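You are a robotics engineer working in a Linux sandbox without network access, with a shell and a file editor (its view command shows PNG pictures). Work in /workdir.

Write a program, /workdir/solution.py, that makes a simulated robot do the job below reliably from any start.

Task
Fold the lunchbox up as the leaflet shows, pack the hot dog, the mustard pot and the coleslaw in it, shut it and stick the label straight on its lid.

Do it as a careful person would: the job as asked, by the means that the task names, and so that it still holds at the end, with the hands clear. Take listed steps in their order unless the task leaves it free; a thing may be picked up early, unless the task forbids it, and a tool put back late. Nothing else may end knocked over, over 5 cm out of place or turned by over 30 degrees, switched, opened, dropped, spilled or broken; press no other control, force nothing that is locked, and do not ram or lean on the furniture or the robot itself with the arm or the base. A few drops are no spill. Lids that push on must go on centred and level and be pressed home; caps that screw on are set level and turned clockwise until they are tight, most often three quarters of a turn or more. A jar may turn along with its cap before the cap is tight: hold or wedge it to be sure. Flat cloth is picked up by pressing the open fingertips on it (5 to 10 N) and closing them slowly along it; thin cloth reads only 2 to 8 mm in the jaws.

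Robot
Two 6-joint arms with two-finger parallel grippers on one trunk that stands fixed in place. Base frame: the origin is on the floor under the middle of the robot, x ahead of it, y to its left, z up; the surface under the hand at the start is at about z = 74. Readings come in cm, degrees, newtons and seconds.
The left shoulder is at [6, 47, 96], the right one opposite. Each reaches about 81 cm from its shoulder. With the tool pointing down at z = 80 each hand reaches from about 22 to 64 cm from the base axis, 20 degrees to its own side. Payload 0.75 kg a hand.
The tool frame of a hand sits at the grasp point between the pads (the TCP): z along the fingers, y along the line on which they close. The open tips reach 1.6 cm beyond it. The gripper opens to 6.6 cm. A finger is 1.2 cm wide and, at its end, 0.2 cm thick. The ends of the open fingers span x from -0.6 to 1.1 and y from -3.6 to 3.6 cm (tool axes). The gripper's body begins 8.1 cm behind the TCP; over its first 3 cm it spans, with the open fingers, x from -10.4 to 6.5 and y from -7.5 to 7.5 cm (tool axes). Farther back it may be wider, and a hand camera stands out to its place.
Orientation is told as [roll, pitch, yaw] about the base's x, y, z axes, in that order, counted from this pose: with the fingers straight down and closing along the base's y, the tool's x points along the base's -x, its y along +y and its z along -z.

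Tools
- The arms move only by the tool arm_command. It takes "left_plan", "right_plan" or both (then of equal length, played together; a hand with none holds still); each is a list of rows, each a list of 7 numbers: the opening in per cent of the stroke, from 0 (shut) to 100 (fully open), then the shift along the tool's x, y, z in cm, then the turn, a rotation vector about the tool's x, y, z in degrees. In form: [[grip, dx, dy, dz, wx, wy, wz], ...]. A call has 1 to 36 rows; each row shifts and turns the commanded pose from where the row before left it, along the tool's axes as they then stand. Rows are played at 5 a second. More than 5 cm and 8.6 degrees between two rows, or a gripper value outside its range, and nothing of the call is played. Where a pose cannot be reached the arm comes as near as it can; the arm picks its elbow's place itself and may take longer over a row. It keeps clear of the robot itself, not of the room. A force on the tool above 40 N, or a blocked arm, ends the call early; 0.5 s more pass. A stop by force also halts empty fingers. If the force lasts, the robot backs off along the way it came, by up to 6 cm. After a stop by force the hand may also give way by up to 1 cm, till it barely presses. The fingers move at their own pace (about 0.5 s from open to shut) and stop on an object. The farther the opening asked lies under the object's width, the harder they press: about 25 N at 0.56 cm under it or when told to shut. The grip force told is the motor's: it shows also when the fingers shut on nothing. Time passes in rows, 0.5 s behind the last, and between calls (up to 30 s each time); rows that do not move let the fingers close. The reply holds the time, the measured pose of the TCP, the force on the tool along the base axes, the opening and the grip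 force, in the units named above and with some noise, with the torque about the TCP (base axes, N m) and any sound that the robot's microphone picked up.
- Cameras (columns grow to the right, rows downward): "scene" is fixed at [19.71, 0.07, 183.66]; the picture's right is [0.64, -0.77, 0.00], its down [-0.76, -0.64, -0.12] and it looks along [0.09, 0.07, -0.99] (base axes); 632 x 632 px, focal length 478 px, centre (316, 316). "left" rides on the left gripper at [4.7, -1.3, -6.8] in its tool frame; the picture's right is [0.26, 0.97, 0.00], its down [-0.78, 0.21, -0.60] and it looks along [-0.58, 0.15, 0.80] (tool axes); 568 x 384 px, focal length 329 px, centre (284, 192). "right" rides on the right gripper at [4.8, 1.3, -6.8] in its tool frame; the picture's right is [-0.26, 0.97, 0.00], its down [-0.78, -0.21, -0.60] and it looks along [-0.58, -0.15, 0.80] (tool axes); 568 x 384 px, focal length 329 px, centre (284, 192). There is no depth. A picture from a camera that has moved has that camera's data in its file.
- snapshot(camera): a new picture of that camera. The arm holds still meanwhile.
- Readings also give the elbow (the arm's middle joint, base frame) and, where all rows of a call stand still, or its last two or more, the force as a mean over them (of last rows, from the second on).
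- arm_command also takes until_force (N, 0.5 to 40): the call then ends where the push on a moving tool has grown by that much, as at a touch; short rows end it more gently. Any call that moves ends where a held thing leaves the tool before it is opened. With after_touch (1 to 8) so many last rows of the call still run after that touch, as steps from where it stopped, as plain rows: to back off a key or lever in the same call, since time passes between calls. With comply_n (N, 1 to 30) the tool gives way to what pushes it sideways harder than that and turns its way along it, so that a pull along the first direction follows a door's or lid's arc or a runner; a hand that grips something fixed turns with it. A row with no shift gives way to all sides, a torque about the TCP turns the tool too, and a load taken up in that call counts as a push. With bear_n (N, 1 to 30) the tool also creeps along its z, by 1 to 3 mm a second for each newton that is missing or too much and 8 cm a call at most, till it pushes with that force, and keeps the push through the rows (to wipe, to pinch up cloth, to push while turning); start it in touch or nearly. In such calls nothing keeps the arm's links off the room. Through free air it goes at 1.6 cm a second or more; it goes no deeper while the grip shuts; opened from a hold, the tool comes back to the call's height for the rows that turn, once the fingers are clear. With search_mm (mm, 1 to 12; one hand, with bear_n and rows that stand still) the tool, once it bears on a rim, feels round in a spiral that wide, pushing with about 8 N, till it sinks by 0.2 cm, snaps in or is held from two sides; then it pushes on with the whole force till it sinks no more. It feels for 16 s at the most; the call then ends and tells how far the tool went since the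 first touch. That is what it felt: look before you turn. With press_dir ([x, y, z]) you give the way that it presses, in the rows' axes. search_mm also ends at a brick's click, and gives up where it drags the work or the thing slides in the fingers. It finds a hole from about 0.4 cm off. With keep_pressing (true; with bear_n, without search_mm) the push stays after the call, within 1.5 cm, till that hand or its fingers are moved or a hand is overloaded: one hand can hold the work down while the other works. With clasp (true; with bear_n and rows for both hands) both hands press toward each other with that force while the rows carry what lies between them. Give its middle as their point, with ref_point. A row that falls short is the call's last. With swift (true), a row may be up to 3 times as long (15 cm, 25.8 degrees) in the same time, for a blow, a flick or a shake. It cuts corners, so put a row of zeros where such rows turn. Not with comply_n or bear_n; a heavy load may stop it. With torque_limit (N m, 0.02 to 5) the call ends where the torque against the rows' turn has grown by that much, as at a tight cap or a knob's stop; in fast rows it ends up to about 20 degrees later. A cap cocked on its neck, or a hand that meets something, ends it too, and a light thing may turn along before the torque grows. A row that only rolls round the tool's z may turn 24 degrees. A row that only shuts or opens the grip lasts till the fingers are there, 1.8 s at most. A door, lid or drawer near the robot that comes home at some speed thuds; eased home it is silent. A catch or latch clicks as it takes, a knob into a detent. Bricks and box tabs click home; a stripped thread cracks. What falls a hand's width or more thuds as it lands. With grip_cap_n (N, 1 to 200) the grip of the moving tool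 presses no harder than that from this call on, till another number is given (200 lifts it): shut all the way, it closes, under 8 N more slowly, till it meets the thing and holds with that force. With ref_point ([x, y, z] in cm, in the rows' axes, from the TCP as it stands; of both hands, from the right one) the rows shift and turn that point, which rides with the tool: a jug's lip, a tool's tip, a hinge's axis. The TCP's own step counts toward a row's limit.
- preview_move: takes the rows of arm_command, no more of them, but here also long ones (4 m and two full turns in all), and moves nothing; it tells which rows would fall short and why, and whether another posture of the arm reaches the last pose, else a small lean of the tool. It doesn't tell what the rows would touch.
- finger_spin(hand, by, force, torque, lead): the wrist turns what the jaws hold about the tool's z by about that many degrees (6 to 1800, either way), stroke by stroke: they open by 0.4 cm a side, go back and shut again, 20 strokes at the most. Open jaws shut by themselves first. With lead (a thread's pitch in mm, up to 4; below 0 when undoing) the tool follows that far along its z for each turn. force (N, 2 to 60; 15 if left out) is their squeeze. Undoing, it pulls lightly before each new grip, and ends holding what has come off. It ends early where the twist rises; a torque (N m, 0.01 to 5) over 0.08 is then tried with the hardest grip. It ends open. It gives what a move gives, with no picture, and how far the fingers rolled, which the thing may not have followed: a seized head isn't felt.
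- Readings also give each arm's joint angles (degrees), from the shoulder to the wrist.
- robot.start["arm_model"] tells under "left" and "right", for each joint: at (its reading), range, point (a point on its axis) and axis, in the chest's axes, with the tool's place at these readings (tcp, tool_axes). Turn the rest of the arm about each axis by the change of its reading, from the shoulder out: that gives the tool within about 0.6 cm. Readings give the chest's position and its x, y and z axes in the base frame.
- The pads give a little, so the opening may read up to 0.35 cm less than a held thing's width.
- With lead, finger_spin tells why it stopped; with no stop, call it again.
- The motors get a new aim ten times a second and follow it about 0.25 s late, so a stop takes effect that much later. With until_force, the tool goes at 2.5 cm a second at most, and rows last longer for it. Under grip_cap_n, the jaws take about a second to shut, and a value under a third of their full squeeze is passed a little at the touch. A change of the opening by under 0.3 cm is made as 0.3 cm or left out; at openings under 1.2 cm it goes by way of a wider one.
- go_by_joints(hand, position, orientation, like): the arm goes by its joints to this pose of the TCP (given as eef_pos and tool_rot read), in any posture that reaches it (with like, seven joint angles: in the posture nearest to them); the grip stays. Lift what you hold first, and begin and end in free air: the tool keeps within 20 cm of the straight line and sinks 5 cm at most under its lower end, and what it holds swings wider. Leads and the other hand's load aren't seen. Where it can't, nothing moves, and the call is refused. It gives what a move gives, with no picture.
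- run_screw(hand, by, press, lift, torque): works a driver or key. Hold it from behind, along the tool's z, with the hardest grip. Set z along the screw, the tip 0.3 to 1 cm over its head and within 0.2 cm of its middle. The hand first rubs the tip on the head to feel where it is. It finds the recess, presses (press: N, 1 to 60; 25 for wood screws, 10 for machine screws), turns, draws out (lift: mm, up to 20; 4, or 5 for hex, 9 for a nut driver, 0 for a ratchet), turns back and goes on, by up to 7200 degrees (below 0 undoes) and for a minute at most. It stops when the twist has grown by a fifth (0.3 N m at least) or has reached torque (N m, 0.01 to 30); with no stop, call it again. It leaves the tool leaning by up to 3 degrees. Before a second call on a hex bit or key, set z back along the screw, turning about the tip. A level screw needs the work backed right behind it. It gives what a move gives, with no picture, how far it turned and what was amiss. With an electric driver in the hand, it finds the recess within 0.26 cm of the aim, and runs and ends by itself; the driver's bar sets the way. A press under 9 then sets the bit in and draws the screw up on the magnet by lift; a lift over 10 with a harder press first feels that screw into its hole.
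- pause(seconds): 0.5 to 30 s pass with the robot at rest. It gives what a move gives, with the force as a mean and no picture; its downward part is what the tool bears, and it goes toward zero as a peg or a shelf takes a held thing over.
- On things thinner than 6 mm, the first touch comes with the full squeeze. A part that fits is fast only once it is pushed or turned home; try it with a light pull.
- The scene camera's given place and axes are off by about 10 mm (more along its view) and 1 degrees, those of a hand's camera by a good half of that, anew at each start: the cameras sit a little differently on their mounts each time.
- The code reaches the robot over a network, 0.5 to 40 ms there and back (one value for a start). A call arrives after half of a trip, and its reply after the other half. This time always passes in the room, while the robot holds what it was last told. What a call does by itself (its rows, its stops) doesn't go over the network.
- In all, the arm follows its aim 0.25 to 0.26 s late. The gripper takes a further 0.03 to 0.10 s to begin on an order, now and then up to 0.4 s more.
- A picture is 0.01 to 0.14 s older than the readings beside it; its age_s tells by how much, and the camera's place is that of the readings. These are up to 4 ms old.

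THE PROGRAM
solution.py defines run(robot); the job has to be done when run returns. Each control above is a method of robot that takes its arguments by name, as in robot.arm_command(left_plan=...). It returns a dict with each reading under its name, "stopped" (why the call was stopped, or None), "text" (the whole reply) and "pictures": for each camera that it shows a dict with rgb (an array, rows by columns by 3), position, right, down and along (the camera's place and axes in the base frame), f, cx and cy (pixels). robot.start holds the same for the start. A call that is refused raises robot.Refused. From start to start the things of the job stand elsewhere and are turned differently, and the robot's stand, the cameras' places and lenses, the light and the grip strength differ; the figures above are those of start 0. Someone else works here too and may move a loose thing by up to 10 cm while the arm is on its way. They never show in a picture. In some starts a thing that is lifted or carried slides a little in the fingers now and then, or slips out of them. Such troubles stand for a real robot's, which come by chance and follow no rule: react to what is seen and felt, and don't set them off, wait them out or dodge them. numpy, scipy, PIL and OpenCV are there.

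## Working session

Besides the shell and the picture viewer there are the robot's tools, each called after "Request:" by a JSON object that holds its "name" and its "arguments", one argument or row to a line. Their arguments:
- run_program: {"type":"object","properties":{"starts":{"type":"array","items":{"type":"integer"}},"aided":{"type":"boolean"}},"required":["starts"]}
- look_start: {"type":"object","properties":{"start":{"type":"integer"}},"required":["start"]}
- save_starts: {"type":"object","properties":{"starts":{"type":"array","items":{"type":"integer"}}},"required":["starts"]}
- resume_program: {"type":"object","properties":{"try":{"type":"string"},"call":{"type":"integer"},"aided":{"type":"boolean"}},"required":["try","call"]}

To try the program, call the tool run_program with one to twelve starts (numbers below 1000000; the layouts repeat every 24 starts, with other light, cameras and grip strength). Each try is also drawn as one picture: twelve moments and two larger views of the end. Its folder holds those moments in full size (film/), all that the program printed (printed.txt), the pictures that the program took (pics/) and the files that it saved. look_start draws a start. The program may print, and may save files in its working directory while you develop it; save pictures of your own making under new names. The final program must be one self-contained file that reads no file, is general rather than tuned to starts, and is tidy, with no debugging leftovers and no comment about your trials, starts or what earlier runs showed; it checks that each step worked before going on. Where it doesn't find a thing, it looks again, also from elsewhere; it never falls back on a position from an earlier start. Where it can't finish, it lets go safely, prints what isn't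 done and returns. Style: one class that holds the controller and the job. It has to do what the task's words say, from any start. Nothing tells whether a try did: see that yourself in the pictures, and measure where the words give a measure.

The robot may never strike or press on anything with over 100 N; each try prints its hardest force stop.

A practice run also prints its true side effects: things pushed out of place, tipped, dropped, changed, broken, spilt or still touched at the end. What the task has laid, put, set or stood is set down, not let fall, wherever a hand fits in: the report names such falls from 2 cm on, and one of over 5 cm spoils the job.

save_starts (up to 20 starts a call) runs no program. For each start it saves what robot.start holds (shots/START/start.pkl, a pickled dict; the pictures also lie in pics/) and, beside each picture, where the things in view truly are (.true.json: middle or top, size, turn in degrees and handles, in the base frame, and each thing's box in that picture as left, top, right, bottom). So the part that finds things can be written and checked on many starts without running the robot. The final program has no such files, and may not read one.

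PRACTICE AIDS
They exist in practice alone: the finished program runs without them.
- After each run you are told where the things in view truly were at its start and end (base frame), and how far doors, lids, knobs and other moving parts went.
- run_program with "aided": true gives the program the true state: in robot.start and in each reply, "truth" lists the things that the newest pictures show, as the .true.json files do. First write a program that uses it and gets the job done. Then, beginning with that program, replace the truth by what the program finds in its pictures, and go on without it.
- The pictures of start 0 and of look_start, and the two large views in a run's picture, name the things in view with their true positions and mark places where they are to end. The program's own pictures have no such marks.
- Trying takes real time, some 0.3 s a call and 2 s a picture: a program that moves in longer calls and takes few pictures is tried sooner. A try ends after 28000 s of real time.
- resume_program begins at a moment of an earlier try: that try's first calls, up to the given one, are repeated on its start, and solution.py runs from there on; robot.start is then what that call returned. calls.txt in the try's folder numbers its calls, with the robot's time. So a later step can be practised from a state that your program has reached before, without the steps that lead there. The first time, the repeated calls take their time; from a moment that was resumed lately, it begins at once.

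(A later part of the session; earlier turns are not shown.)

View /workdir/v/a.png

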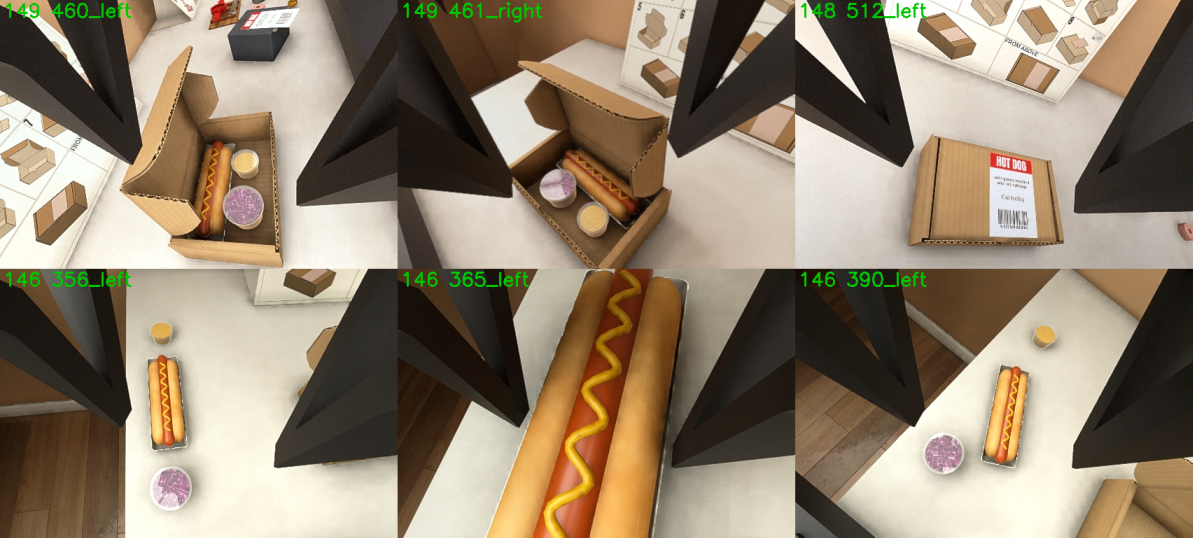

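Request:
{"name": "run_program", "arguments": {
  "starts": [156,157,158,159,160,161,162,163,164,165,166,167]
}}

```text
start 156: the program ran to its end; ended at 933 s after 521 calls; force stops 0; side effects: none; picture: runs/160_start156/film.png
truly, at the start (base frame, cm): lunchbox middle [28.7, 6.3, 74.1], turned -84.0 degrees; hot dog middle [27.1, 40.9, 75.8], turned 69.0 degrees; lunchbox inside top [29.1, 6.3, 74.3], turned -84.0 degrees; mustard pot middle [56.1, 29.3, 75.3], turned -51.0 degrees; coleslaw middle [43.0, 29.5, 75.7], turned -177.0 degrees; label middle [45.4, -36.0, 81.5], turned -54.0 degrees; lunchbox right outer wall middle [30.2, -7.1, 74.1], turned to 0.0 degrees (shut 90.0, open 0.0); lunchbox front wall middle [19.2, 5.2, 74.1], turned to 0.0 degrees (shut 90.0, open 0.0); lunchbox right wall top middle [30.6, -10.6, 74.1], turned to 0.0 degrees (shut 90.0, open 0.0); lunchbox back wall middle [38.2, 7.3, 74.1], turned to -0.0 degrees (shut 90.0, open 0.0); lunchbox right front ear middle [20.8, -7.5, 74.1], turned to -0.0 degrees (shut 90.0, open 0.0); lunchbox right back ear middle [39.5, -5.5, 74.1], turned to 0.0 degrees (shut 90.0, open 0.0); lunchbox right inner wall middle [31.0, -14.0, 74.1], turned to 0.0 degrees (shut 90.0, open 0.0); lunchbox left outer wall middle [27.2, 19.7, 74.1], turned to 0.0 degrees (shut 90.0, open 0.0); lunchbox lid middle [47.5, 8.4, 74.1], turned to -0.0 degrees (shut 90.0, open 0.0); lunchbox right lid wing middle [48.9, -3.1, 74.1], turned to 0.0 degrees (shut 90.0, open 0.0)
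truly, at the end (base frame, cm): label middle [38.5, 3.4, 80.4], turned -90.0 degrees; pink runner stone middle [35.0, -56.0, 74.9], turned -90.0 degrees; label feeder middle [47.5, -34.4, 77.7], turned -54.0 degrees; crank arm middle [43.1, -60.7, 76.8], turned -90.0 degrees; grey bed stone middle [35.0, -65.0, 74.9], turned -90.0 degrees; mill bridge middle [48.5, -61.5, 76.4], turned -90.0 degrees; parts rest middle [46.5, -61.5, 74.8], turned -90.0 degrees; lunchbox left wall top middle [38.3, 15.5, 80.5], turned to 82.2 degrees (shut 90.0, open 0.0); lunchbox left outer wall middle [38.3, 15.8, 77.3], turned to 89.6 degrees (shut 90.0, open 0.0); lunchbox left inner wall middle [38.3, 15.1, 77.4], turned to 97.1 degrees (shut 90.0, open 0.0); lunchbox left lid wing middle [38.4, 14.6, 77.9], turned to 92.5 degrees (shut 90.0, open 0.0); lunchbox lid middle [38.4, 5.5, 80.2], turned to 91.5 degrees (shut 90.0, open 0.0); lunchbox front wall middle [31.9, 5.5, 77.3], turned to 89.4 degrees (shut 90.0, open 0.0); lunchbox tuck flap middle [32.2, 5.5, 77.2], turned to 88.1 degrees (shut 90.0, open 0.0); lunchbox right wall top middle [38.3, -4.5, 80.4], turned to 93.5 degrees (shut 90.0, open 0.0)
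truly, parts that move: lunchbox right outer wall turns from 90 (shut) to 0 (open) degrees: 0 at the start, 0 to 90.4 on the way, 89.6 at the end; lunchbox front wall turns from 90 (shut) to 0 (open) degrees: 0 at the start, 0 to 146.4 on the way, 89.4 at the end; lunchbox right wall top turns from 90 (shut) to 0 (open) degrees: 0 at the start, 0 to 99.5 on the way, 93.5 at the end; lunchbox back wall turns from 90 (shut) to 0 (open) degrees: -0 at the start, -0 to 149.7 on the way, 90.7 at the end; lunchbox right front ear turns from 90 (shut) to 0 (open) degrees: -0 at the start, -23.5 to 149.4 on the way, 89.6 at the end; lunchbox right back ear turns from 90 (shut) to 0 (open) degrees: 0 at the start, -35 to 149.3 on the way, 89.6 at the end; lunchbox right inner wall turns from 90 (shut) to 0 (open) degrees: 0 at the start, 0 to 109.7 on the way, 85.8 at the end; lunchbox left outer wall turns from 90 (shut) to 0 (open) degrees: 0 at the start, 0 to 90.4 on the way, 89.6 at the end
The lunchbox is packed and labelled.

start 157: the program ran to its end; ended at 914 s after 507 calls; force stops 0; side effects: none; picture: runs/160_start157/film.png
truly, at the start (base frame, cm): lunchbox middle [31.5, 4.3, 74.1], turned -112.0 degrees; hot dog middle [35.7, 41.4, 75.8], turned 69.0 degrees; lunchbox inside top [31.9, 4.2, 74.3], turned -112.0 degrees; mustard pot middle [57.2, 36.7, 75.3], turned -11.0 degrees; coleslaw middle [48.4, 29.8, 75.7], turned 4.0 degrees; label middle [33.5, -29.0, 81.5], turned -66.0 degrees; lunchbox right outer wall middle [26.5, -8.2, 74.1], turned to 0.0 degrees (shut 90.0, open 0.0); lunchbox front wall middle [22.6, 7.8, 74.1], turned to 0.0 degrees (shut 90.0, open 0.0); lunchbox back wall middle [40.4, 0.8, 74.1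], turned to -0.0 degrees (shut 90.0, open 0.0); lunchbox right front ear middle [18.0, -4.2, 74.1], turned to -0.0 degrees (shut 90.0, open 0.0); lunchbox right wall top middle [25.2, -11.5, 74.1], turned to 0.0 degrees (shut 90.0, open 0.0); lunchbox right back ear middle [35.5, -11.1, 74.1], turned to 0.0 degrees (shut 90.0, open 0.0); lunchbox right inner wall middle [24.0, -14.7, 74.1], turned to 0.0 degrees (shut 90.0, open 0.0); lunchbox left outer wall middle [36.5, 16.8, 74.1], turned to 0.0 degrees (shut 90.0, open 0.0); lunchbox left front ear middle [27.5, 19.7, 74.1], turned to -0.0 degrees (shut 90.0, open 0.0); lunchbox left inner wall middle [39.0, 23.3, 74.1], turned to 0.0 degrees (shut 90.0, open 0.0)
truly, at the end (base frame, cm): label middle [38.2, 3.6, 80.4], turned -92.0 degrees; thumb nut middle [25.0, -54.5, 74.8], turned -180.0 degrees; label feeder middle [35.9, -28.0, 77.7], turned -66.0 degrees; pink runner stone middle [35.0, -56.0, 74.9], turned -90.0 degrees; thumb nut middle [25.0, -60.5, 74.8], turned -180.0 degrees; crank arm middle [43.1, -60.7, 76.8], turned -90.0 degrees; grey bed stone middle [35.0, -65.0, 74.9], turned -90.0 degrees; catch cup middle [26.0, -68.0, 76.7], turned -90.0 degrees; lunchbox left wall top middle [38.5, 16.1, 80.5], turned to 83.0 degrees (shut 90.0, open 0.0); mill bridge middle [48.5, -61.5, 76.4], turned -90.0 degrees; parts rest middle [46.5, -61.5, 74.8], turned -90.0 degrees; lunchbox left outer wall middle [38.5, 16.4, 77.3], turned to 89.6 degrees (shut 90.0, open 0.0); lunchbox left inner wall middle [38.5, 15.7, 77.4], turned to 96.3 degrees (shut 90.0, open 0.0); lunchbox left lid wing middle [38.5, 15.1, 77.9], turned to 93.3 degrees (shut 90.0, open 0.0); lunchbox lid middle [38.3, 6.1,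 80.2], turned to 91.5 degrees (shut 90.0, open 0.0); lunchbox front wall middle [31.8, 6.3, 77.3], turned to 89.4 degrees (shut 90.0, open 0.0)
truly, parts that move: lunchbox right outer wall turns from 90 (shut) to 0 (open) degrees: 0 at the start, 0 to 90.4 on the way, 89.6 at the end; lunchbox front wall turns from 90 (shut) to 0 (open) degrees: 0 at the start, 0 to 147.7 on the way, 89.4 at the end; lunchbox back wall turns from 90 (shut) to 0 (open) degrees: -0 at the start, -0.1 to 150.1 on the way, 90.7 at the end; lunchbox right front ear turns from 90 (shut) to 0 (open) degrees: -0 at the start, -27.4 to 143.3 on the way, 89.6 at the end; lunchbox right wall top turns from 90 (shut) to 0 (open) degrees: 0 at the start, 0 to 99.6 on the way, 82.1 at the end; lunchbox right back ear turns from 90 (shut) to 0 (open) degrees: 0 at the start, -36.9 to 147.6 on the way, 89.6 at the end; lunchbox right inner wall turns from 90 (shut) to 0 (open) degrees: 0 at the start, 0 to 108.9 on the way, 97.2 at the end; lunchbox left outer wall turns from 90 (shut) to 0 (open) degrees: 0 at the start, 0 to 90.5 on the way, 89.6 at the end
The lunchbox is packed and labelled.

start 158: the program ran to its end; ended at 943 s after 509 calls; force stops 0; side effects: none; picture: runs/160_start158/film.png
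truly, at the start (base frame, cm): lunchbox middle [25.2, 5.8, 74.1], turned -87.0 degrees; hot dog middle [36.4, 40.1, 75.8], turned -82.0 degrees; lunchbox inside top [25.6, 5.9, 74.3], turned -87.0 degrees; mustard pot middle [46.4, 46.5, 75.3], turned -58.0 degrees; coleslaw middle [50.8, 29.3, 75.7], turned 95.0 degrees; label middle [43.5, -25.8, 81.5], turned -85.0 degrees; lunchbox back wall middle [34.7, 6.3, 74.1], turned to -0.0 degrees (shut 90.0, open 0.0); lunchbox right outer wall middle [25.8, -7.6, 74.1], turned to 0.0 degrees (shut 90.0, open 0.0); lunchbox right back ear middle [35.2, -6.6, 74.1], turned to 0.0 degrees (shut 90.0, open 0.0); lunchbox right wall top middle [26.0, -11.1, 74.1], turned to 0.0 degrees (shut 90.0, open 0.0); lunchbox front wall middle [15.7, 5.4, 74.1], turned to 0.0 degrees (shut 90.0, open 0.0); lunchbox right front ear middle [16.4, -7.5, 74.1], turned to -0.0 degrees (shut 90.0, open 0.0); lunchbox right inner wall middle [26.1, -14.6, 74.1], turned to 0.0 degrees (shut 90.0, open 0.0); lunchbox lid middle [44.1, 6.7, 74.1], turned to -0.0 degrees (shut 90.0, open 0.0); lunchbox right lid wing middle [44.8, -4.8, 74.1], turned to 0.0 degrees (shut 90.0, open 0.0); lunchbox left back ear middle [34.0, 19.1, 74.1], turned to 0.0 degrees (shut 90.0, open 0.0)
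truly, at the end (base frame, cm): label middle [37.6, 3.4, 80.4], turned -90.0 degrees; thumb nut middle [25.0, -54.5, 74.8], turned 180.0 degrees; pink runner stone middle [35.0, -56.0, 74.9], turned -90.0 degrees; crank arm middle [43.1, -60.7, 76.8], turned -90.0 degrees; grey bed stone middle [35.0, -65.0, 74.9], turned -90.0 degrees; label feeder middle [46.1, -25.6, 77.7], turned -85.0 degrees; mill bridge middle [48.5, -61.5, 76.4], turned -90.0 degrees; parts rest middle [46.5, -61.5, 74.8], turned -90.0 degrees; lunchbox left wall top middle [38.1, 15.4, 80.5], turned to 82.9 degrees (shut 90.0, open 0.0); lunchbox left outer wall middle [38.1, 15.7, 77.3], turned to 89.6 degrees (shut 90.0, open 0.0); lunchbox left inner wall middle [38.1, 15.0, 77.4], turned to 96.4 degrees (shut 90.0, open 0.0); lunchbox left lid wing middle [38.1, 14.5, 77.9], turned to 90.8 degrees (shut 90.0, open 0.0); lunchbox lid middle [38.1, 5.4, 80.2], turned to 91.5 degrees (shut 90.0, open 0.0); lunchbox front wall middle [31.5, 5.4, 77.3], turned to 89.4 degrees (shut 90.0, open 0.0); lunchbox tuck flap middle [31.9, 5.4, 77.2], turned to 88.1 degrees (shut 90.0, open 0.0); lunchbox right wall top middle [37.8, -4.7, 80.4], turned to 93.8 degrees (shut 90.0, open 0.0)
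truly, parts that move: lunchbox back wall turns from 90 (shut) to 0 (open) degrees: -0 at the start, -0.1 to 149.2 on the way, 90.7 at the end; lunchbox right outer wall turns from 90 (shut) to 0 (open) degrees: 0 at the start, 0 to 90.4 on the way, 89.6 at the end; lunchbox right back ear turns from 90 (shut) to 0 (open) degrees: 0 at the start, -33.2 to 150.1 on the way, 89.6 at the end; lunchbox right wall top turns from 90 (shut) to 0 (open) degrees: 0 at the start, 0 to 99.6 on the way, 93.8 at the end; lunchbox front wall turns from 90 (shut) to 0 (open) degrees: 0 at the start, 0 to 148.3 on the way, 89.4 at the end; lunchbox right front ear turns from 90 (shut) to 0 (open) degrees: -0 at the start, -27.8 to 149.5 on the way, 89.6 at the end; lunchbox right inner wall turns from 90 (shut) to 0 (open) degrees: 0 at the start, -0.1 to 107.1 on the way, 85.6 at the end; lunchbox lid turns from 90 (shut) to 0 (open) degrees: -0 at the start, -3.9 to 91.5 on the way, 91.5 at the end
The lunchbox is packed and labelled.

start 159: the program ran to its end; ended at 949 s after 530 calls; force stops 0; side effects: none; picture: runs/160_start159/film.png
truly, at the start (base frame, cm): lunchbox middle [29.8, 9.7, 74.1], turned -56.0 degrees; hot dog middle [26.7, 40.1, 75.8], turned -116.0 degrees; lunchbox inside top [30.1, 9.9, 74.3], turned -56.0 degrees; mustard pot middle [48.3, 29.7, 75.6], turned -90.0 degrees; coleslaw middle [44.7, 42.7, 75.7], turned 111.0 degrees; label middle [27.6, -27.0, 81.5], turned -103.0 degrees; lunchbox front wall middle [21.9, 4.3, 74.1], turned to 0.0 degrees (shut 90.0, open 0.0); lunchbox right front ear middle [29.2, -6.2, 74.1], turned to -0.0 degrees (shut 90.0, open 0.0); lunchbox right outer wall middle [37.4, -1.5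, 74.1], turned to -0.0 degrees (shut 90.0, open 0.0); lunchbox right wall top middle [39.3, -4.3, 74.1], turned to -0.0 degrees (shut 90.0, open 0.0); lunchbox back wall middle [37.7, 15.1, 74.1], turned to 0.0 degrees (shut 90.0, open 0.0); lunchbox right back ear middle [44.8, 4.4, 74.2], turned to 0.0 degrees (shut 90.0, open 0.0); lunchbox right inner wall middle [41.3, -7.2, 74.2], turned to -0.0 degrees (shut 90.0, open 0.0); lunchbox left outer wall middle [22.2, 20.9, 74.1], turned to 0.0 degrees (shut 90.0, open 0.0); lunchbox left wall top middle [20.2, 23.7, 74.2], turned to -0.0 degrees (shut 90.0, open 0.0); lunchbox left back ear middle [30.3, 25.6, 74.1], turned to 0.0 degrees (shut 90.0, open 0.0)
truly, at the end (base frame, cm): lunchbox middle [38.7, 5.8, 74.1], turned -91.0 degrees; label middle [38.5, 3.8, 80.4], turned -91.0 degrees; label feeder middle [30.1, -27.5, 77.7], turned -103.0 degrees; thumb nut middle [25.0, -54.5, 74.8], turned 180.0 degrees; pink runner stone middle [35.0, -56.0, 74.9], turned -90.0 degrees; thumb nut middle [25.0, -60.5, 74.8], turned 180.0 degrees; crank arm middle [43.1, -60.7, 76.8], turned -90.0 degrees; grey bed stone middle [35.0, -65.0, 74.9], turned -90.0 degrees; mill bridge middle [48.5, -61.5, 76.4], turned -90.0 degrees; parts rest middle [46.5, -61.5, 74.8], turned -90.0 degrees; lunchbox left wall top middle [38.8, 15.8, 80.5], turned to 81.8 degrees (shut 90.0, open 0.0); lunchbox left outer wall middle [38.8, 16.1, 77.3], turned to 89.6 degrees (shut 90.0, open 0.0); lunchbox left inner wall middle [38.8, 15.4, 77.4], turned to 97.5 degrees (shut 90.0, open 0.0); lunchbox left lid wing middle [38.9, 14.9, 77.9], turned to 93.3 degrees (shut 90.0, open 0.0); lunchbox lid middle [38.8, 5.8, 80.2], turned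 to 91.5 degrees (shut 90.0, open 0.0); lunchbox front wall middle [32.3, 5.9, 77.3], turned to 89.4 degrees (shut 90.0, open 0.0)
truly, parts that move: lunchbox front wall turns from 90 (shut) to 0 (open) degrees: 0 at the start, 0 to 148.1 on the way, 89.4 at the end; lunchbox right front ear turns from 90 (shut) to 0 (open) degrees: -0 at the start, -27.8 to 151.5 on the way, 89.6 at the end; lunchbox right outer wall turns from 90 (shut) to 0 (open) degrees: -0 at the start, -0 to 90.4 on the way, 89.6 at the end; lunchbox right wall top turns from 90 (shut) to 0 (open) degrees: -0 at the start, -0 to 99.5 on the way, 93.1 at the end; lunchbox back wall turns from 90 (shut) to 0 (open) degrees: 0 at the start, 0 to 149.7 on the way, 90.7 at the end; lunchbox right back ear turns from 90 (shut) to 0 (open) degrees: 0 at the start, -35.5 to 149.2 on the way, 89.6 at the end; lunchbox right inner wall turns from 90 (shut) to 0 (open) degrees: -0 at the start, -0 to 109.6 on the way, 86.3 at the end; lunchbox left outer wall turns from 90 (shut) to 0 (open) degrees: 0 at the start, -0.1 to 90.3 on the way, 89.6 at the end
The lunchbox is packed and labelled.

start 160: the program ran to its end; ended at 931 s after 522 calls; force stops 0; side effects: none; picture: runs/160_start160/film.png
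truly, at the start (base frame, cm): lunchbox middle [33.1, 5.2, 74.1], turned -57.0 degrees; hot dog middle [34.5, 36.5, 75.8], turned -6.0 degrees; lunchbox inside top [33.4, 5.4, 74.3], turned -57.0 degrees; mustard pot middle [47.0, 40.4, 75.3], turned 85.0 degrees; coleslaw middle [55.9, 36.5, 75.7], turned -40.0 degrees; label middle [35.9, -30.5, 81.5], turned -123.0 degrees; lunchbox right outer wall middle [40.5, -6.1, 74.1], turned to 0.0 degrees (shut 90.0, open 0.0); lunchbox right front ear middle [32.3, -10.7, 74.1], turned to -0.0 degrees (shut 90.0, open 0.0); lunchbox right wall top middle [42.4, -9.0, 74.1], turned to 0.0 degrees (shut 90.0, open 0.0); lunchbox front wall middle [25.1, 0.0, 74.1], turned to 0.0 degrees (shut 90.0, open 0.0); lunchbox right inner wall middle [44.3, -11.8, 74.1], turned to 0.0 degrees (shut 90.0, open 0.0); lunchbox right back ear middle [48.0, -0.3, 74.1], turned to 0.0 degrees (shut 90.0, open 0.0); lunchbox back wall middle [41.1, 10.5, 74.1], turned to -0.0 degrees (shut 90.0, open 0.0); lunchbox left front ear middle [18.1, 10.8, 74.1], turned to -0.0 degrees (shut 90.0, open 0.0); lunchbox left outer wall middle [25.6, 16.5, 74.1], turned to 0.0 degrees (shut 90.0, open 0.0); lunchbox right lid wing middle [55.4, 6.1, 74.1], turned to 0.0 degrees (shut 90.0, open 0.0)
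truly, at the end (base frame, cm): label middle [37.8, 3.9, 80.4], turned -90.0 degrees; label feeder middle [38.0, -31.9, 77.7], turned -123.0 degrees; pink runner stone middle [35.0, -56.0, 74.9], turned -90.0 degrees; crank arm middle [43.1, -60.7, 76.8], turned -90.0 degrees; grey bed stone middle [35.0, -65.0, 74.9], turned -90.0 degrees; mill bridge middle [48.5, -61.5, 76.4], turned -90.0 degrees; parts rest middle [46.5, -61.5, 74.8], turned -90.0 degrees; lunchbox left wall top middle [38.2, 15.7, 80.5], turned to 81.5 degrees (shut 90.0, open 0.0); lunchbox left outer wall middle [38.2, 16.0, 77.3], turned to 89.6 degrees (shut 90.0, open 0.0); lunchbox left inner wall middle [38.2, 15.3, 77.4], turned to 97.7 degrees (shut 90.0, open 0.0); lunchbox left lid wing middle [38.2, 14.8, 77.9], turned to 92.9 degrees (shut 90.0, open 0.0); lunchbox lid middle [38.1, 5.7, 80.2], turned to 91.5 degrees (shut 90.0, open 0.0); lunchbox front wall middle [31.6, 5.8, 77.3], turned to 89.4 degrees (shut 90.0, open 0.0); lunchbox tuck flap middle [31.9, 5.7, 77.2], turned to 88.1 degrees (shut 90.0, open 0.0); lunchbox right wall top middle [37.9, -4.3, 80.4], turned to 94.1 degrees (shut 90.0, open 0.0)
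truly, parts that move: lunchbox right outer wall turns from 90 (shut) to 0 (open) degrees: 0 at the start, 0 to 90.4 on the way, 89.6 at the end; lunchbox right front ear turns from 90 (shut) to 0 (open) degrees: -0 at the start, -27.3 to 146.8 on the way, 89.6 at the end; lunchbox right wall top turns from 90 (shut) to 0 (open) degrees: 0 at the start, 0 to 99.4 on the way, 94.1 at the end; lunchbox front wall turns from 90 (shut) to 0 (open) degrees: 0 at the start, 0 to 147.7 on the way, 89.4 at the end; lunchbox right inner wall turns from 90 (shut) to 0 (open) degrees: 0 at the start, 0 to 107.4 on the way, 85.2 at the end; lunchbox right back ear turns from 90 (shut) to 0 (open) degrees: 0 at the start, -30.4 to 149.5 on the way, 89.6 at the end; lunchbox back wall turns from 90 (shut) to 0 (open) degrees: -0 at the start, -0.1 to 148.6 on the way, 90.7 at the end; lunchbox left front ear turns from 90 (shut) to 0 (open) degrees: -0 at the start, -27.3 to 150.4 on the way, 89.6 at the end
The lunchbox is packed and labelled.

start 161: the program ran to its end; ended at 909 s after 497 calls; force stops 0; side effects: none; picture: runs/160_start161/film.png
truly, at the start (base frame, cm): lunchbox middle [33.1, 7.6, 74.2], turned -115.0 degrees; hot dog middle [35.5, 35.6, 75.9], turned 152.0 degrees; lunchbox inside top [33.4, 7.4, 74.3], turned -115.0 degrees; mustard pot middle [60.4, 29.5, 75.3], turned -81.0 degrees; coleslaw middle [50.0, 45.8, 75.7], turned -71.0 degrees; label middle [43.9, -35.9, 81.5], turned -54.0 degrees; lunchbox right outer wall middle [27.4, -4.6, 74.2], turned to -0.0 degrees (shut 90.0, open 0.0); lunchbox right wall top middle [25.9, -7.8, 74.2], turned to -0.0 degrees (shut 90.0, open 0.0); lunchbox right back ear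 middle [36.2, -8.0, 74.2], turned to -0.0 degrees (shut 90.0, open 0.0); lunchbox right inner wall middle [24.5, -10.9, 74.2], turned to -0.0 degrees (shut 90.0, open 0.0); lunchbox left inner wall middle [41.7, 26.1, 74.1], turned to -0.0 degrees (shut 90.0, open 0.0); lunchbox back wall middle [41.7, 3.6, 74.2], turned to -0.0 degrees (shut 90.0, open 0.0); lunchbox front wall middle [24.4, 11.6, 74.1], turned to 0.0 degrees (shut 90.0, open 0.0); lunchbox left wall top middle [40.2, 23.0, 74.2], turned to -0.0 degrees (shut 90.0, open 0.0); lunchbox right lid wing middle [45.5, -10.9, 74.1], turned to 0.0 degrees (shut 90.0, open 0.0); lunchbox left outer wall middle [38.7, 19.9, 74.2], turned to 0.0 degrees (shut 90.0, open 0.0)
truly, at the end (base frame, cm): label middle [38.8, 4.3, 80.4], turned -89.0 degrees; pink runner stone middle [35.0, -56.0, 74.9], turned -90.0 degrees; label feeder middle [46.0, -34.4, 77.7], turned -54.0 degrees; crank arm middle [43.1, -60.7, 76.8], turned -90.0 degrees; grey bed stone middle [35.0, -65.0, 74.9], turned -90.0 degrees; mill bridge middle [48.5, -61.5, 76.4], turned -90.0 degrees; parts rest middle [46.5, -61.5, 74.8], turned -90.0 degrees; lunchbox left wall top middle [38.7, 16.2, 80.5], turned to 82.8 degrees (shut 90.0, open 0.0); lunchbox left outer wall middle [38.7, 16.6, 77.3], turned to 89.6 degrees (shut 90.0, open 0.0); lunchbox left inner wall middle [38.7, 15.8, 77.4], turned to 96.5 degrees (shut 90.0, open 0.0); lunchbox left lid wing middle [38.7, 15.3, 77.9], turned to 92.0 degrees (shut 90.0, open 0.0); lunchbox lid middle [38.7, 6.2, 80.2], turned to 91.5 degrees (shut 90.0, open 0.0); lunchbox front wall middle [32.2, 6.2, 77.3], turned to 89.4 degrees (shut 90.0, open 0.0); lunchbox tuck flap middle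 [32.5, 6.2, 77.2], turned to 88.1 degrees (shut 90.0, open 0.0)
truly, parts that move: lunchbox right outer wall turns from 90 (shut) to 0 (open) degrees: -0 at the start, -0 to 90.4 on the way, 89.6 at the end; lunchbox right wall top turns from 90 (shut) to 0 (open) degrees: -0 at the start, -0 to 99.6 on the way, 93 at the end; lunchbox right back ear turns from 90 (shut) to 0 (open) degrees: -0 at the start, -35.7 to 146.8 on the way, 89.6 at the end; lunchbox right inner wall turns from 90 (shut) to 0 (open) degrees: -0 at the start, -0 to 105.4 on the way, 86.4 at the end; lunchbox left inner wall turns from 90 (shut) to 0 (open) degrees: -0 at the start, -0 to 109.9 on the way, 96.5 at the end; lunchbox back wall turns from 90 (shut) to 0 (open) degrees: -0 at the start, -0 to 149.8 on the way, 90.7 at the end; lunchbox front wall turns from 90 (shut) to 0 (open) degrees: 0 at the start, 0 to 147.4 on the way, 89.4 at the end; lunchbox left wall top turns from 90 (shut) to 0 (open) degrees: -0 at the start, -0 to 98.2 on the way, 82.8 at the end
The lunchbox is packed and labelled.

start 162: the program ran to its end; ended at 931 s after 511 calls; force stops 0; side effects: none; picture: runs/160_start162/film.png
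truly, at the start (base frame, cm): lunchbox middle [25.6, 13.9, 74.2], turned -92.0 degrees; hot dog middle [29.4, 45.1, 76.0], turned 75.0 degrees; lunchbox inside top [26.0, 13.9, 74.3], turned -92.0 degrees; mustard pot middle [55.1, 32.0, 75.3], turned -17.0 degrees; coleslaw middle [44.1, 40.2, 75.7], turned 40.0 degrees; label middle [24.2, -28.7, 81.5], turned -91.0 degrees; lunchbox right outer wall middle [25.1, 0.4, 74.2], turned to 0.0 degrees (shut 90.0, open 0.0); lunchbox right back ear middle [34.5, 0.7, 74.1], turned to 0.0 degrees (shut 90.0, open 0.0); lunchbox right wall top middle [24.9, -3.0, 74.2], turned to 0.0 degrees (shut 90.0, open 0.0); lunchbox right inner wall middle [24.8, -6.5, 74.2], turned to 0.0 degrees (shut 90.0, open 0.0); lunchbox back wall middle [35.2, 13.5, 74.1], turned to 0.0 degrees (shut 90.0, open 0.0); lunchbox right front ear middle [15.7, 1.5, 74.2], turned to -0.0 degrees (shut 90.0, open 0.0); lunchbox right lid wing middle [44.2, 1.6, 74.1], turned to 0.0 degrees (shut 90.0, open 0.0); lunchbox front wall middle [16.1, 14.3, 74.2], turned to -0.0 degrees (shut 90.0, open 0.0); lunchbox lid middle [44.6, 13.1, 74.1], turned to -0.0 degrees (shut 90.0, open 0.0); lunchbox left back ear middle [35.6, 26.4, 74.1], turned to 0.0 degrees (shut 90.0, open 0.0)
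truly, at the end (base frame, cm): label middle [37.3, 4.0, 80.4], turned -89.0 degrees; thumb nut middle [25.0, -49.5, 74.8], turned -180.0 degrees; label feeder middle [30.0, -29.8, 77.7], turned -102.0 degrees; pink runner stone middle [35.0, -51.0, 74.9], turned -90.0 degrees; thumb nut middle [25.0, -55.5, 74.8], turned -180.0 degrees; crank arm middle [43.1, -55.7, 76.8], turned -90.0 degrees; grey bed stone middle [35.0, -60.0, 74.9], turned -90.0 degrees; catch cup middle [26.0, -63.0, 76.7], turned -90.0 degrees; mill bridge middle [48.5, -56.5, 76.4], turned -90.0 degrees; parts rest middle [46.5, -56.5, 74.8], turned -90.0 degrees; lunchbox left wall top middle [37.3, 16.1, 80.5], turned to 82.2 degrees (shut 90.0, open 0.0); lunchbox left outer wall middle [37.3, 16.4, 77.3], turned to 89.6 degrees (shut 90.0, open 0.0); lunchbox left inner wall middle [37.3, 15.7, 77.4], turned to 97.1 degrees (shut 90.0, open 0.0); lunchbox left lid wing middle [37.4, 15.2, 77.9], turned to 91.4 degrees (shut 90.0, open 0.0); lunchbox lid middle [37.5, 6.1, 80.2], turned to 91.4 degrees (shut 90.0, open 0.0); iron mill base middle [39.0, -80.0, 79.4], turned -90.0 degrees
truly, parts that move: lunchbox right outer wall turns from 90 (shut) to 0 (open) degrees: 0 at the start, 0 to 90.4 on the way, 89.6 at the end; lunchbox right back ear turns from 90 (shut) to 0 (open) degrees: 0 at the start, -28 to 150.1 on the way, 89.6 at the end; lunchbox right wall top turns from 90 (shut) to 0 (open) degrees: 0 at the start, 0 to 99.7 on the way, 93.5 at the end; lunchbox right inner wall turns from 90 (shut) to 0 (open) degrees: 0 at the start, 0 to 109.8 on the way, 85.8 at the end; lunchbox back wall turns from 90 (shut) to 0 (open) degrees: 0 at the start, 0 to 148.1 on the way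, 90.7 at the end; lunchbox right front ear turns from 90 (shut) to 0 (open) degrees: -0 at the start, -23.7 to 150.2 on the way, 89.6 at the end; lunchbox right lid wing turns from 90 (shut) to 0 (open) degrees: 0 at the start, -12.3 to 156.5 on the way, 93.2 at the end; lunchbox front wall turns from 90 (shut) to 0 (open) degrees: -0 at the start, -0 to 146.5 on the way, 89.3 at the end
The lunchbox is packed and labelled.

start 163: the program ran to its end; ended at 927 s after 515 calls; force stops 0; side effects: none; picture: runs/160_start163/film.png
truly, at the start (base frame, cm): lunchbox middle [28.5, 17.0, 74.1], turned -67.0 degrees; hot dog middle [29.3, 40.2, 76.0], turned 140.0 degrees; lunchbox inside top [28.9, 17.1, 74.3], turned -67.0 degrees; mustard pot middle [60.1, 35.8, 75.3], turned -110.0 degrees; coleslaw middle [50.6, 43.0, 75.7], turned -101.0 degrees; label middle [42.9, -35.5, 81.5], turned -61.0 degrees; lunchbox right front ear middle [24.9, 1.4, 74.1], turned to -0.0 degrees (shut 90.0, open 0.0); lunchbox right wall top middle [35.2, 1.3, 74.1], turned to 0.0 degrees (shut 90.0, open 0.0); lunchbox right inner wall middle [36.5, -1.8, 74.1], turned to 0.0 degrees (shut 90.0, open 0.0); lunchbox right outer wall middle [33.8, 4.6, 74.1], turned to 0.0 degrees (shut 90.0, open 0.0); lunchbox left lid wing middle [41.5, 35.1, 74.1], turned to 0.0 degrees (shut 90.0, open 0.0); lunchbox left back ear middle [32.1, 32.5, 74.1], turned to -0.0 degrees (shut 90.0, open 0.0); lunchbox right back ear middle [42.2, 8.8, 74.1], turned to 0.0 degrees (shut 90.0, open 0.0); lunchbox left inner wall middle [20.5, 35.7, 74.1], turned to -0.0 degrees (shut 90.0, open 0.0); lunchbox front wall middle [19.8, 13.2, 74.1], turned to 0.0 degrees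 (shut 90.0, open 0.0); lunchbox left wall top middle [21.8, 32.6, 74.1], turned to -0.0 degrees (shut 90.0, open 0.0)
truly, at the end (base frame, cm): label middle [38.7, 4.4, 80.4], turned -88.0 degrees; pink runner stone middle [35.0, -56.0, 74.9], turned -90.0 degrees; label feeder middle [45.2, -34.2, 77.7], turned -61.0 degrees; crank arm middle [43.1, -60.7, 76.8], turned -90.0 degrees; mill bridge middle [48.5, -61.5, 76.4], turned -90.0 degrees; parts rest middle [46.5, -61.5, 74.8], turned -90.0 degrees; lunchbox left wall top middle [38.4, 16.3, 80.5], turned to 82.2 degrees (shut 90.0, open 0.0); lunchbox left outer wall middle [38.3, 16.6, 77.3], turned to 89.6 degrees (shut 90.0, open 0.0); lunchbox left inner wall middle [38.4, 15.9, 77.4], turned to 97.0 degrees (shut 90.0, open 0.0); lunchbox left lid wing middle [38.4, 15.4, 77.9], turned to 92.1 degrees (shut 90.0, open 0.0); lunchbox lid middle [38.7, 6.3, 80.2], turned to 91.5 degrees (shut 90.0, open 0.0); lunchbox front wall middle [32.2, 6.1, 77.3], turned to 89.3 degrees (shut 90.0, open 0.0); lunchbox tuck flap middle [32.6, 6.1, 77.2], turned to 88.1 degrees (shut 90.0, open 0.0)
truly, parts that move: lunchbox right front ear turns from 90 (shut) to 0 (open) degrees: -0 at the start, -27.5 to 145.5 on the way, 89.6 at the end; lunchbox right wall top turns from 90 (shut) to 0 (open) degrees: 0 at the start, 0 to 98.5 on the way, 82.2 at the end; lunchbox right inner wall turns from 90 (shut) to 0 (open) degrees: 0 at the start, -0.1 to 109.1 on the way, 97.1 at the end; lunchbox right outer wall turns from 90 (shut) to 0 (open) degrees: 0 at the start, 0 to 90.4 on the way, 89.6 at the end; lunchbox left lid wing turns from 90 (shut) to 0 (open) degrees: 0 at the start, -23.3 to 154.6 on the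 way, 92.1 at the end; lunchbox left back ear turns from 90 (shut) to 0 (open) degrees: -0 at the start, -43.4 to 150.6 on the way, 89.6 at the end; lunchbox right back ear turns from 90 (shut) to 0 (open) degrees: 0 at the start, -22 to 147.7 on the way, 89.6 at the end; lunchbox left inner wall turns from 90 (shut) to 0 (open) degrees: -0 at the start, -0 to 110.2 on the way, 97 at the end
The lunchbox is packed and labelled.

start 164: the program ran to its end; ended at 899 s after 482 calls; force stops 0; side effects: none; picture: runs/160_start164/film.png
truly, at the start (base frame, cm): lunchbox middle [26.5, 2.7, 74.1], turned -96.0 degrees; hot dog middle [32.3, 37.6, 75.8], turned 149.0 degrees; lunchbox inside top [26.9, 2.7, 74.3], turned -96.0 degrees; mustard pot middle [56.6, 33.5, 75.3], turned 33.0 degrees; coleslaw middle [48.9, 46.1, 75.7], turned -163.0 degrees; label middle [36.8, -27.9, 81.5], turned -66.0 degrees; lunchbox back wall middle [36.1, 1.8, 74.1], turned to -0.0 degrees (shut 90.0, open 0.0); lunchbox right outer wall middle [25.2, -10.7, 74.1], turned to 0.0 degrees (shut 90.0, open 0.0); lunchbox right back ear middle [34.6, -11.0, 74.1], turned to 0.0 degrees (shut 90.0, open 0.0); lunchbox front wall middle [17.1, 3.7, 74.1], turned to 0.0 degrees (shut 90.0, open 0.0); lunchbox right wall top middle [24.8, -14.2, 74.1], turned to 0.0 degrees (shut 90.0, open 0.0); lunchbox right front ear middle [15.9, -9.1, 74.1], turned to -0.0 degrees (shut 90.0, open 0.0); lunchbox left outer wall middle [27.9, 16.2, 74.1], turned to 0.0 degrees (shut 90.0, open 0.0); lunchbox lid middle [45.4, 0.8, 74.1], turned to -0.0 degrees (shut 90.0, open 0.0); lunchbox left back ear middle [37.2, 14.6, 74.1], turned to 0.0 degrees (shut 90.0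, open 0.0); lunchbox right inner wall middle [24.5, -17.6, 74.1], turned to 0.0 degrees (shut 90.0, open 0.0)
truly, at the end (base frame, cm): label middle [38.0, 4.8, 80.4], turned -90.0 degrees; pink runner stone middle [35.0, -56.0, 74.9], turned -90.0 degrees; label feeder middle [39.2, -26.8, 77.7], turned -66.0 degrees; crank arm middle [43.1, -60.7, 76.8], turned -90.0 degrees; grey bed stone middle [35.0, -65.0, 74.9], turned -90.0 degrees; mill bridge middle [48.5, -61.5, 76.4], turned -90.0 degrees; lunchbox left wall top middle [37.9, 16.6, 80.5], turned to 84.0 degrees (shut 90.0, open 0.0); parts rest middle [46.5, -61.5, 74.8], turned -90.0 degrees; lunchbox left outer wall middle [37.9, 17.0, 77.3], turned to 89.6 degrees (shut 90.0, open 0.0); lunchbox left inner wall middle [37.9, 16.3, 77.4], turned to 95.3 degrees (shut 90.0, open 0.0); lunchbox left lid wing middle [38.0, 15.7, 77.9], turned to 92.5 degrees (shut 90.0, open 0.0); lunchbox lid middle [38.1, 6.6, 80.2], turned to 91.5 degrees (shut 90.0, open 0.0); lunchbox front wall middle [31.6, 6.6, 77.3], turned to 89.3 degrees (shut 90.0, open 0.0); lunchbox tuck flap middle [31.9, 6.6, 77.2], turned to 88.1 degrees (shut 90.0, open 0.0)
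truly, parts that move: lunchbox back wall turns from 90 (shut) to 0 (open) degrees: -0 at the start, -0.1 to 148.4 on the way, 90.6 at the end; lunchbox right outer wall turns from 90 (shut) to 0 (open) degrees: 0 at the start, 0 to 90.4 on the way, 89.6 at the end; lunchbox right back ear turns from 90 (shut) to 0 (open) degrees: 0 at the start, -29.8 to 147.9 on the way, 89.6 at the end; lunchbox front wall turns from 90 (shut) to 0 (open) degrees: 0 at the start, 0 to 147.9 on the way, 89.3 at the end; lunchbox right wall top turns from 90 (shut) to 0 (open) degrees: 0 at the start, 0 to 99.5 on the way, 82.7 at the end; lunchbox right front ear turns from 90 (shut) to 0 (open) degrees: -0 at the start, -27.8 to 148 on the way, 89.6 at the end; lunchbox left outer wall turns from 90 (shut) to 0 (open) degrees: 0 at the start, 0 to 90.3 on the way, 89.6 at the end; lunchbox lid turns from 90 (shut) to 0 (open) degrees: -0 at the start, -4 to 91.5 on the way, 91.5 at the end
The lunchbox is packed and labelled.

start 165: the program ran to its end; ended at 930 s after 513 calls; force stops 0; side effects: none; picture: runs/160_start165/film.png
truly, at the start (base frame, cm): lunchbox middle [29.0, -4.0, 74.1], turned -67.0 degrees; hot dog middle [31.1, 34.1, 75.8], turned -106.0 degrees; lunchbox inside top [29.4, -3.9, 74.3], turned -67.0 degrees; mustard pot middle [50.3, 39.5, 75.3], turned 86.0 degrees; coleslaw middle [49.6, 30.3, 75.7], turned 111.0 degrees; label middle [35.1, -35.0, 81.5], turned -74.0 degrees; lunchbox left lid wing middle [42.1, 14.1, 74.1], turned to 0.0 degrees (shut 90.0, open 0.0); lunchbox front wall middle [20.3, -7.8, 74.1], turned to 0.0 degrees (shut 90.0, open 0.0); lunchbox back wall middle [37.8, -0.3, 74.1], turned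 to -0.0 degrees (shut 90.0, open 0.0); lunchbox left outer wall middle [23.8, 8.4, 74.1], turned to 0.0 degrees (shut 90.0, open 0.0); lunchbox left back ear middle [32.7, 11.5, 74.1], turned to 0.0 degrees (shut 90.0, open 0.0); lunchbox right outer wall middle [34.3, -16.5, 74.1], turned to 0.0 degrees (shut 90.0, open 0.0); lunchbox right front ear middle [25.4, -19.6, 74.1], turned to -0.0 degrees (shut 90.0, open 0.0); lunchbox right back ear middle [42.7, -12.2, 74.1], turned to 0.0 degrees (shut 90.0, open 0.0); lunchbox left wall top middle [22.4, 11.6, 74.1], turned to 0.0 degrees (shut 90.0, open 0.0); lunchbox right wall top middle [35.7, -19.7, 74.1], turned to 0.0 degrees (shut 90.0, open 0.0)
truly, at the end (base frame, cm): label middle [38.1, 3.2, 80.4], turned -90.0 degrees; label feeder middle [37.6, -34.3, 77.7], turned -74.0 degrees; thumb nut middle [25.0, -59.5, 74.8], turned 180.0 degrees; pink runner stone middle [35.0, -61.0, 74.9], turned -90.0 degrees; thumb nut middle [25.0, -65.5, 74.8], turned 180.0 degrees; crank arm middle [43.1, -65.7, 76.8], turned -90.0 degrees; lunchbox left wall top middle [38.1, 15.4, 80.5], turned to 81.9 degrees (shut 90.0, open 0.0); grey bed stone middle [35.0, -70.0, 74.9], turned -90.0 degrees; lunchbox left outer wall middle [38.1, 15.7, 77.3], turned to 89.6 degrees (shut 90.0, open 0.0); catch cup middle [26.0, -73.0, 76.7], turned -90.0 degrees; lunchbox left inner wall middle [38.1, 15.0, 77.4], turned to 97.4 degrees (shut 90.0, open 0.0); mill bridge middle [48.5, -66.5, 76.4], turned -90.0 degrees; lunchbox left lid wing middle [38.1, 14.5, 77.9], turned to 92.7 degrees (shut 90.0, open 0.0); parts rest middle [46.5, -66.5, 74.8], turned -90.0 degrees; lunchbox lid middle [38.1, 5.4, 80.2], turned to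 91.5 degrees (shut 90.0, open 0.0); lunchbox front wall middle [31.6, 5.4, 77.3], turned to 89.3 degrees (shut 90.0, open 0.0)
truly, parts that move: lunchbox left lid wing turns from 90 (shut) to 0 (open) degrees: 0 at the start, -18.5 to 155.7 on the way, 92.7 at the end; lunchbox front wall turns from 90 (shut) to 0 (open) degrees: 0 at the start, 0 to 147.2 on the way, 89.3 at the end; lunchbox back wall turns from 90 (shut) to 0 (open) degrees: -0 at the start, -0.1 to 150.1 on the way, 90.6 at the end; lunchbox left outer wall turns from 90 (shut) to 0 (open) degrees: 0 at the start, -0.3 to 90.3 on the way, 89.6 at the end; lunchbox left back ear turns from 90 (shut) to 0 (open) degrees: 0 at the start, -37.1 to 146.6 on the way, 89.6 at the end; lunchbox right outer wall turns from 90 (shut) to 0 (open) degrees: 0 at the start, 0 to 90.4 on the way, 89.6 at the end; lunchbox right front ear turns from 90 (shut) to 0 (open) degrees: -0 at the start, -25.7 to 149.4 on the way, 89.6 at the end; lunchbox right back ear turns from 90 (shut) to 0 (open) degrees: 0 at the start, -37.1 to 149.4 on the way, 89.6 at the end
The lunchbox is packed and labelled.

start 166: the program ran to its end; ended at 933 s after 514 calls; force stops 0; side effects: none; picture: runs/160_start166/film.png
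truly, at the start (base frame, cm): lunchbox middle [26.1, 17.8, 74.1], turned -83.0 degrees; hot dog middle [33.6, 45.3, 75.8], turned -34.0 degrees; lunchbox inside top [26.5, 17.8, 74.3], turned -83.0 degrees; mustard pot middle [65.4, 38.6, 75.3], turned -6.0 degrees; coleslaw middle [54.3, 36.6, 75.7], turned 170.0 degrees; label middle [33.1, -30.3, 81.5], turned -112.0 degrees; lunchbox right outer wall middle [27.8, 4.4, 74.1], turned to 0.0 degrees (shut 90.0, open 0.0); lunchbox right wall top middle [28.2, 0.9, 74.1], turned to 0.0 degrees (shut 90.0, open 0.0); lunchbox right inner wall middle [28.6, -2.5, 74.1], turned to 0.0 degrees (shut 90.0, open 0.0); lunchbox right back ear middle [37.0, 6.2, 74.1], turned to 0.0 degrees (shut 90.0, open 0.0); lunchbox right front ear middle [18.3, 3.9, 74.1], turned to -0.0 degrees (shut 90.0, open 0.0); lunchbox back wall middle [35.6, 19.0, 74.1], turned to -0.0 degrees (shut 90.0, open 0.0); lunchbox front wall middle [16.7, 16.6, 74.1], turned to 0.0 degrees (shut 90.0, open 0.0); lunchbox left inner wall middle [23.6, 38.1, 74.1], turned to 0.0 degrees (shut 90.0, open 0.0); lunchbox left back ear middle [33.9, 31.7, 74.1], turned to 0.0 degrees (shut 90.0, open 0.0); lunchbox right lid wing middle [46.4, 8.7, 74.1], turned to 0.0 degrees (shut 90.0, open 0.0)
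truly, at the end (base frame, cm): label middle [38.1, 4.2, 80.4], turned -90.0 degrees; thumb nut middle [25.0, -49.5, 74.8], turned 180.0 degrees; label feeder middle [35.5, -31.3, 77.7], turned -112.0 degrees; pink runner stone middle [35.0, -51.0, 74.9], turned -90.0 degrees; thumb nut middle [25.0, -55.5, 74.8], turned 180.0 degrees; crank arm middle [43.1, -55.7, 76.8], turned -90.0 degrees; grey bed stone middle [35.0, -60.0, 74.9], turned -90.0 degrees; catch cup middle [26.0, -63.0, 76.7], turned -90.0 degrees; mill bridge middle [48.5, -56.5, 76.4], turned -90.0 degrees; parts rest middle [46.5, -56.5, 74.8], turned -90.0 degrees; lunchbox left wall top middle [38.1, 16.2, 80.5], turned to 83.1 degrees (shut 90.0, open 0.0); lunchbox left outer wall middle [38.2, 16.6, 77.3], turned to 89.6 degrees (shut 90.0, open 0.0); lunchbox left inner wall middle [38.1, 15.8, 77.4], turned to 96.2 degrees (shut 90.0, open 0.0); lunchbox left lid wing middle [38.2, 15.3, 77.9], turned to 92.1 degrees (shut 90.0, open 0.0); lunchbox lid middle [38.2, 6.2, 80.2], turned to 91.5 degrees (shut 90.0, open 0.0); lunchbox front wall middle [31.7, 6.2, 77.3], turned to 89.4 degrees (shut 90.0, open 0.0)
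truly, parts that move: lunchbox right outer wall turns from 90 (shut) to 0 (open) degrees: 0 at the start, 0 to 90.4 on the way, 89.6 at the end; lunchbox right wall top turns from 90 (shut) to 0 (open) degrees: 0 at the start, 0 to 99.4 on the way, 92.7 at the end; lunchbox right inner wall turns from 90 (shut) to 0 (open) degrees: 0 at the start, 0 to 106.5 on the way, 86.6 at the end; lunchbox right back ear turns from 90 (shut) to 0 (open) degrees: 0 at the start, -36.8 to 149.3 on the way, 89.6 at the end; lunchbox right front ear turns from 90 (shut) to 0 (open) degrees: -0 at the start, -25 to 149.2 on the way, 89.6 at the end; lunchbox back wall turns from 90 (shut) to 0 (open) degrees: -0 at the start, -0.1 to 150.1 on the way, 90.7 at the end; lunchbox front wall turns from 90 (shut) to 0 (open) degrees: 0 at the start, 0 to 147 on the way, 89.4 at the end; lunchbox left inner wall turns from 90 (shut) to 0 (open) degrees: 0 at the start, 0 to 109.5 on the way, 96.2 at the end
The lunchbox is packed and labelled.

start 167: the program ran to its end; ended at 993 s after 546 calls; force stops 0; side effects: none; picture: runs/160_start167/film.png
truly, at the start (base frame, cm): lunchbox middle [23.4, 13.4, 74.1], turned -92.0 degrees; hot dog middle [24.3, 39.5, 76.0], turned 84.0 degrees; lunchbox inside top [23.8, 13.4, 74.3], turned -92.0 degrees; mustard pot middle [52.9, 41.7, 75.3], turned 43.0 degrees; coleslaw middle [40.3, 34.9, 75.7], turned 99.0 degrees; label middle [38.6, -28.8, 81.5], turned -71.0 degrees; lunchbox right back ear middle [32.3, 0.1, 74.1], turned to 0.0 degrees (shut 90.0, open 0.0); lunchbox right outer wall middle [22.9, -0.1, 74.1], turned to 0.0 degrees (shut 90.0, open 0.0); lunchbox back wall middle [33.0, 13.0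, 74.1], turned to -0.0 degrees (shut 90.0, open 0.0); lunchbox right wall top middle [22.7, -3.6, 74.1], turned to 0.0 degrees (shut 90.0, open 0.0); lunchbox right inner wall middle [22.6, -7.0, 74.1], turned to 0.0 degrees (shut 90.0, open 0.0); lunchbox right lid wing middle [42.0, 1.0, 74.1], turned to 0.0 degrees (shut 90.0, open 0.0); lunchbox lid middle [42.4, 12.6, 74.1], turned to -0.0 degrees (shut 90.0, open 0.0); lunchbox left back ear middle [33.4, 25.8, 74.1], turned to 0.0 degrees (shut 90.0, open 0.0); lunchbox left outer wall middle [24.0, 26.9, 74.2], turned to 0.0 degrees (shut 90.0, open 0.0); lunchbox left lid wing middle [43.0, 24.1, 74.1], turned to 0.0 degrees (shut 90.0, open 0.0)
truly, at the end (base frame, cm): label middle [37.8, 4.2, 80.4], turned -88.0 degrees; thumb nut middle [25.0, -54.5, 74.8], turned 180.0 degrees; pink runner stone middle [35.0, -56.0, 74.9], turned -90.0 degrees; label feeder middle [41.1, -27.9, 77.7], turned -71.0 degrees; crank arm middle [43.1, -60.7, 76.8], turned -90.0 degrees; grey bed stone middle [35.0, -65.0, 74.9], turned -90.0 degrees; lunchbox left wall top middle [37.4, 16.2, 80.5], turned to 83.6 degrees (shut 90.0, open 0.0); mill bridge middle [48.5, -61.5, 76.4], turned -90.0 degrees; parts rest middle [46.5, -61.5, 74.8], turned -90.0 degrees; lunchbox left outer wall middle [37.4, 16.6, 77.3], turned to 89.6 degrees (shut 90.0, open 0.0); lunchbox left inner wall middle [37.4, 15.9, 77.4], turned to 95.7 degrees (shut 90.0, open 0.0); lunchbox left lid wing middle [37.5, 15.3, 77.9], turned to 92.6 degrees (shut 90.0, open 0.0); lunchbox lid middle [37.7, 6.2, 80.2], turned to 91.5 degrees (shut 90.0, open 0.0); lunchbox front wall middle [31.2, 6.1, 77.3], turned to 89.4 degrees (shut 90.0, open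 0.0); lunchbox tuck flap middle [31.5, 6.1, 77.2], turned to 88.1 degrees (shut 90.0, open 0.0)
truly, parts that move: lunchbox right back ear turns from 90 (shut) to 0 (open) degrees: 0 at the start, -43.1 to 149.3 on the way, 89.6 at the end; lunchbox right outer wall turns from 90 (shut) to 0 (open) degrees: 0 at the start, 0 to 90.4 on the way, 89.6 at the end; lunchbox back wall turns from 90 (shut) to 0 (open) degrees: -0 at the start, -0.1 to 151.6 on the way, 90.6 at the end; lunchbox right wall top turns from 90 (shut) to 0 (open) degrees: 0 at the start, 0 to 99.7 on the way, 93.9 at the end; lunchbox right inner wall turns from 90 (shut) to 0 (open) degrees: 0 at the start, 0 to 109.3 on the way, 85.5 at the end; lunchbox right lid wing turns from 90 (shut) to 0 (open) degrees: 0 at the start, -9.6 to 156 on the way, 92.9 at the end; lunchbox lid turns from 90 (shut) to 0 (open) degrees: -0 at the start, -4.8 to 91.5 on the way, 91.5 at the end; lunchbox left back ear turns from 90 (shut) to 0 (open) degrees: 0 at the start, -43.4 to 151.5 on the way, 89.6 at the end
While trying to pack the hot dog: the hot dog is not in the fingers
The lunchbox is packed and labelled.
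```

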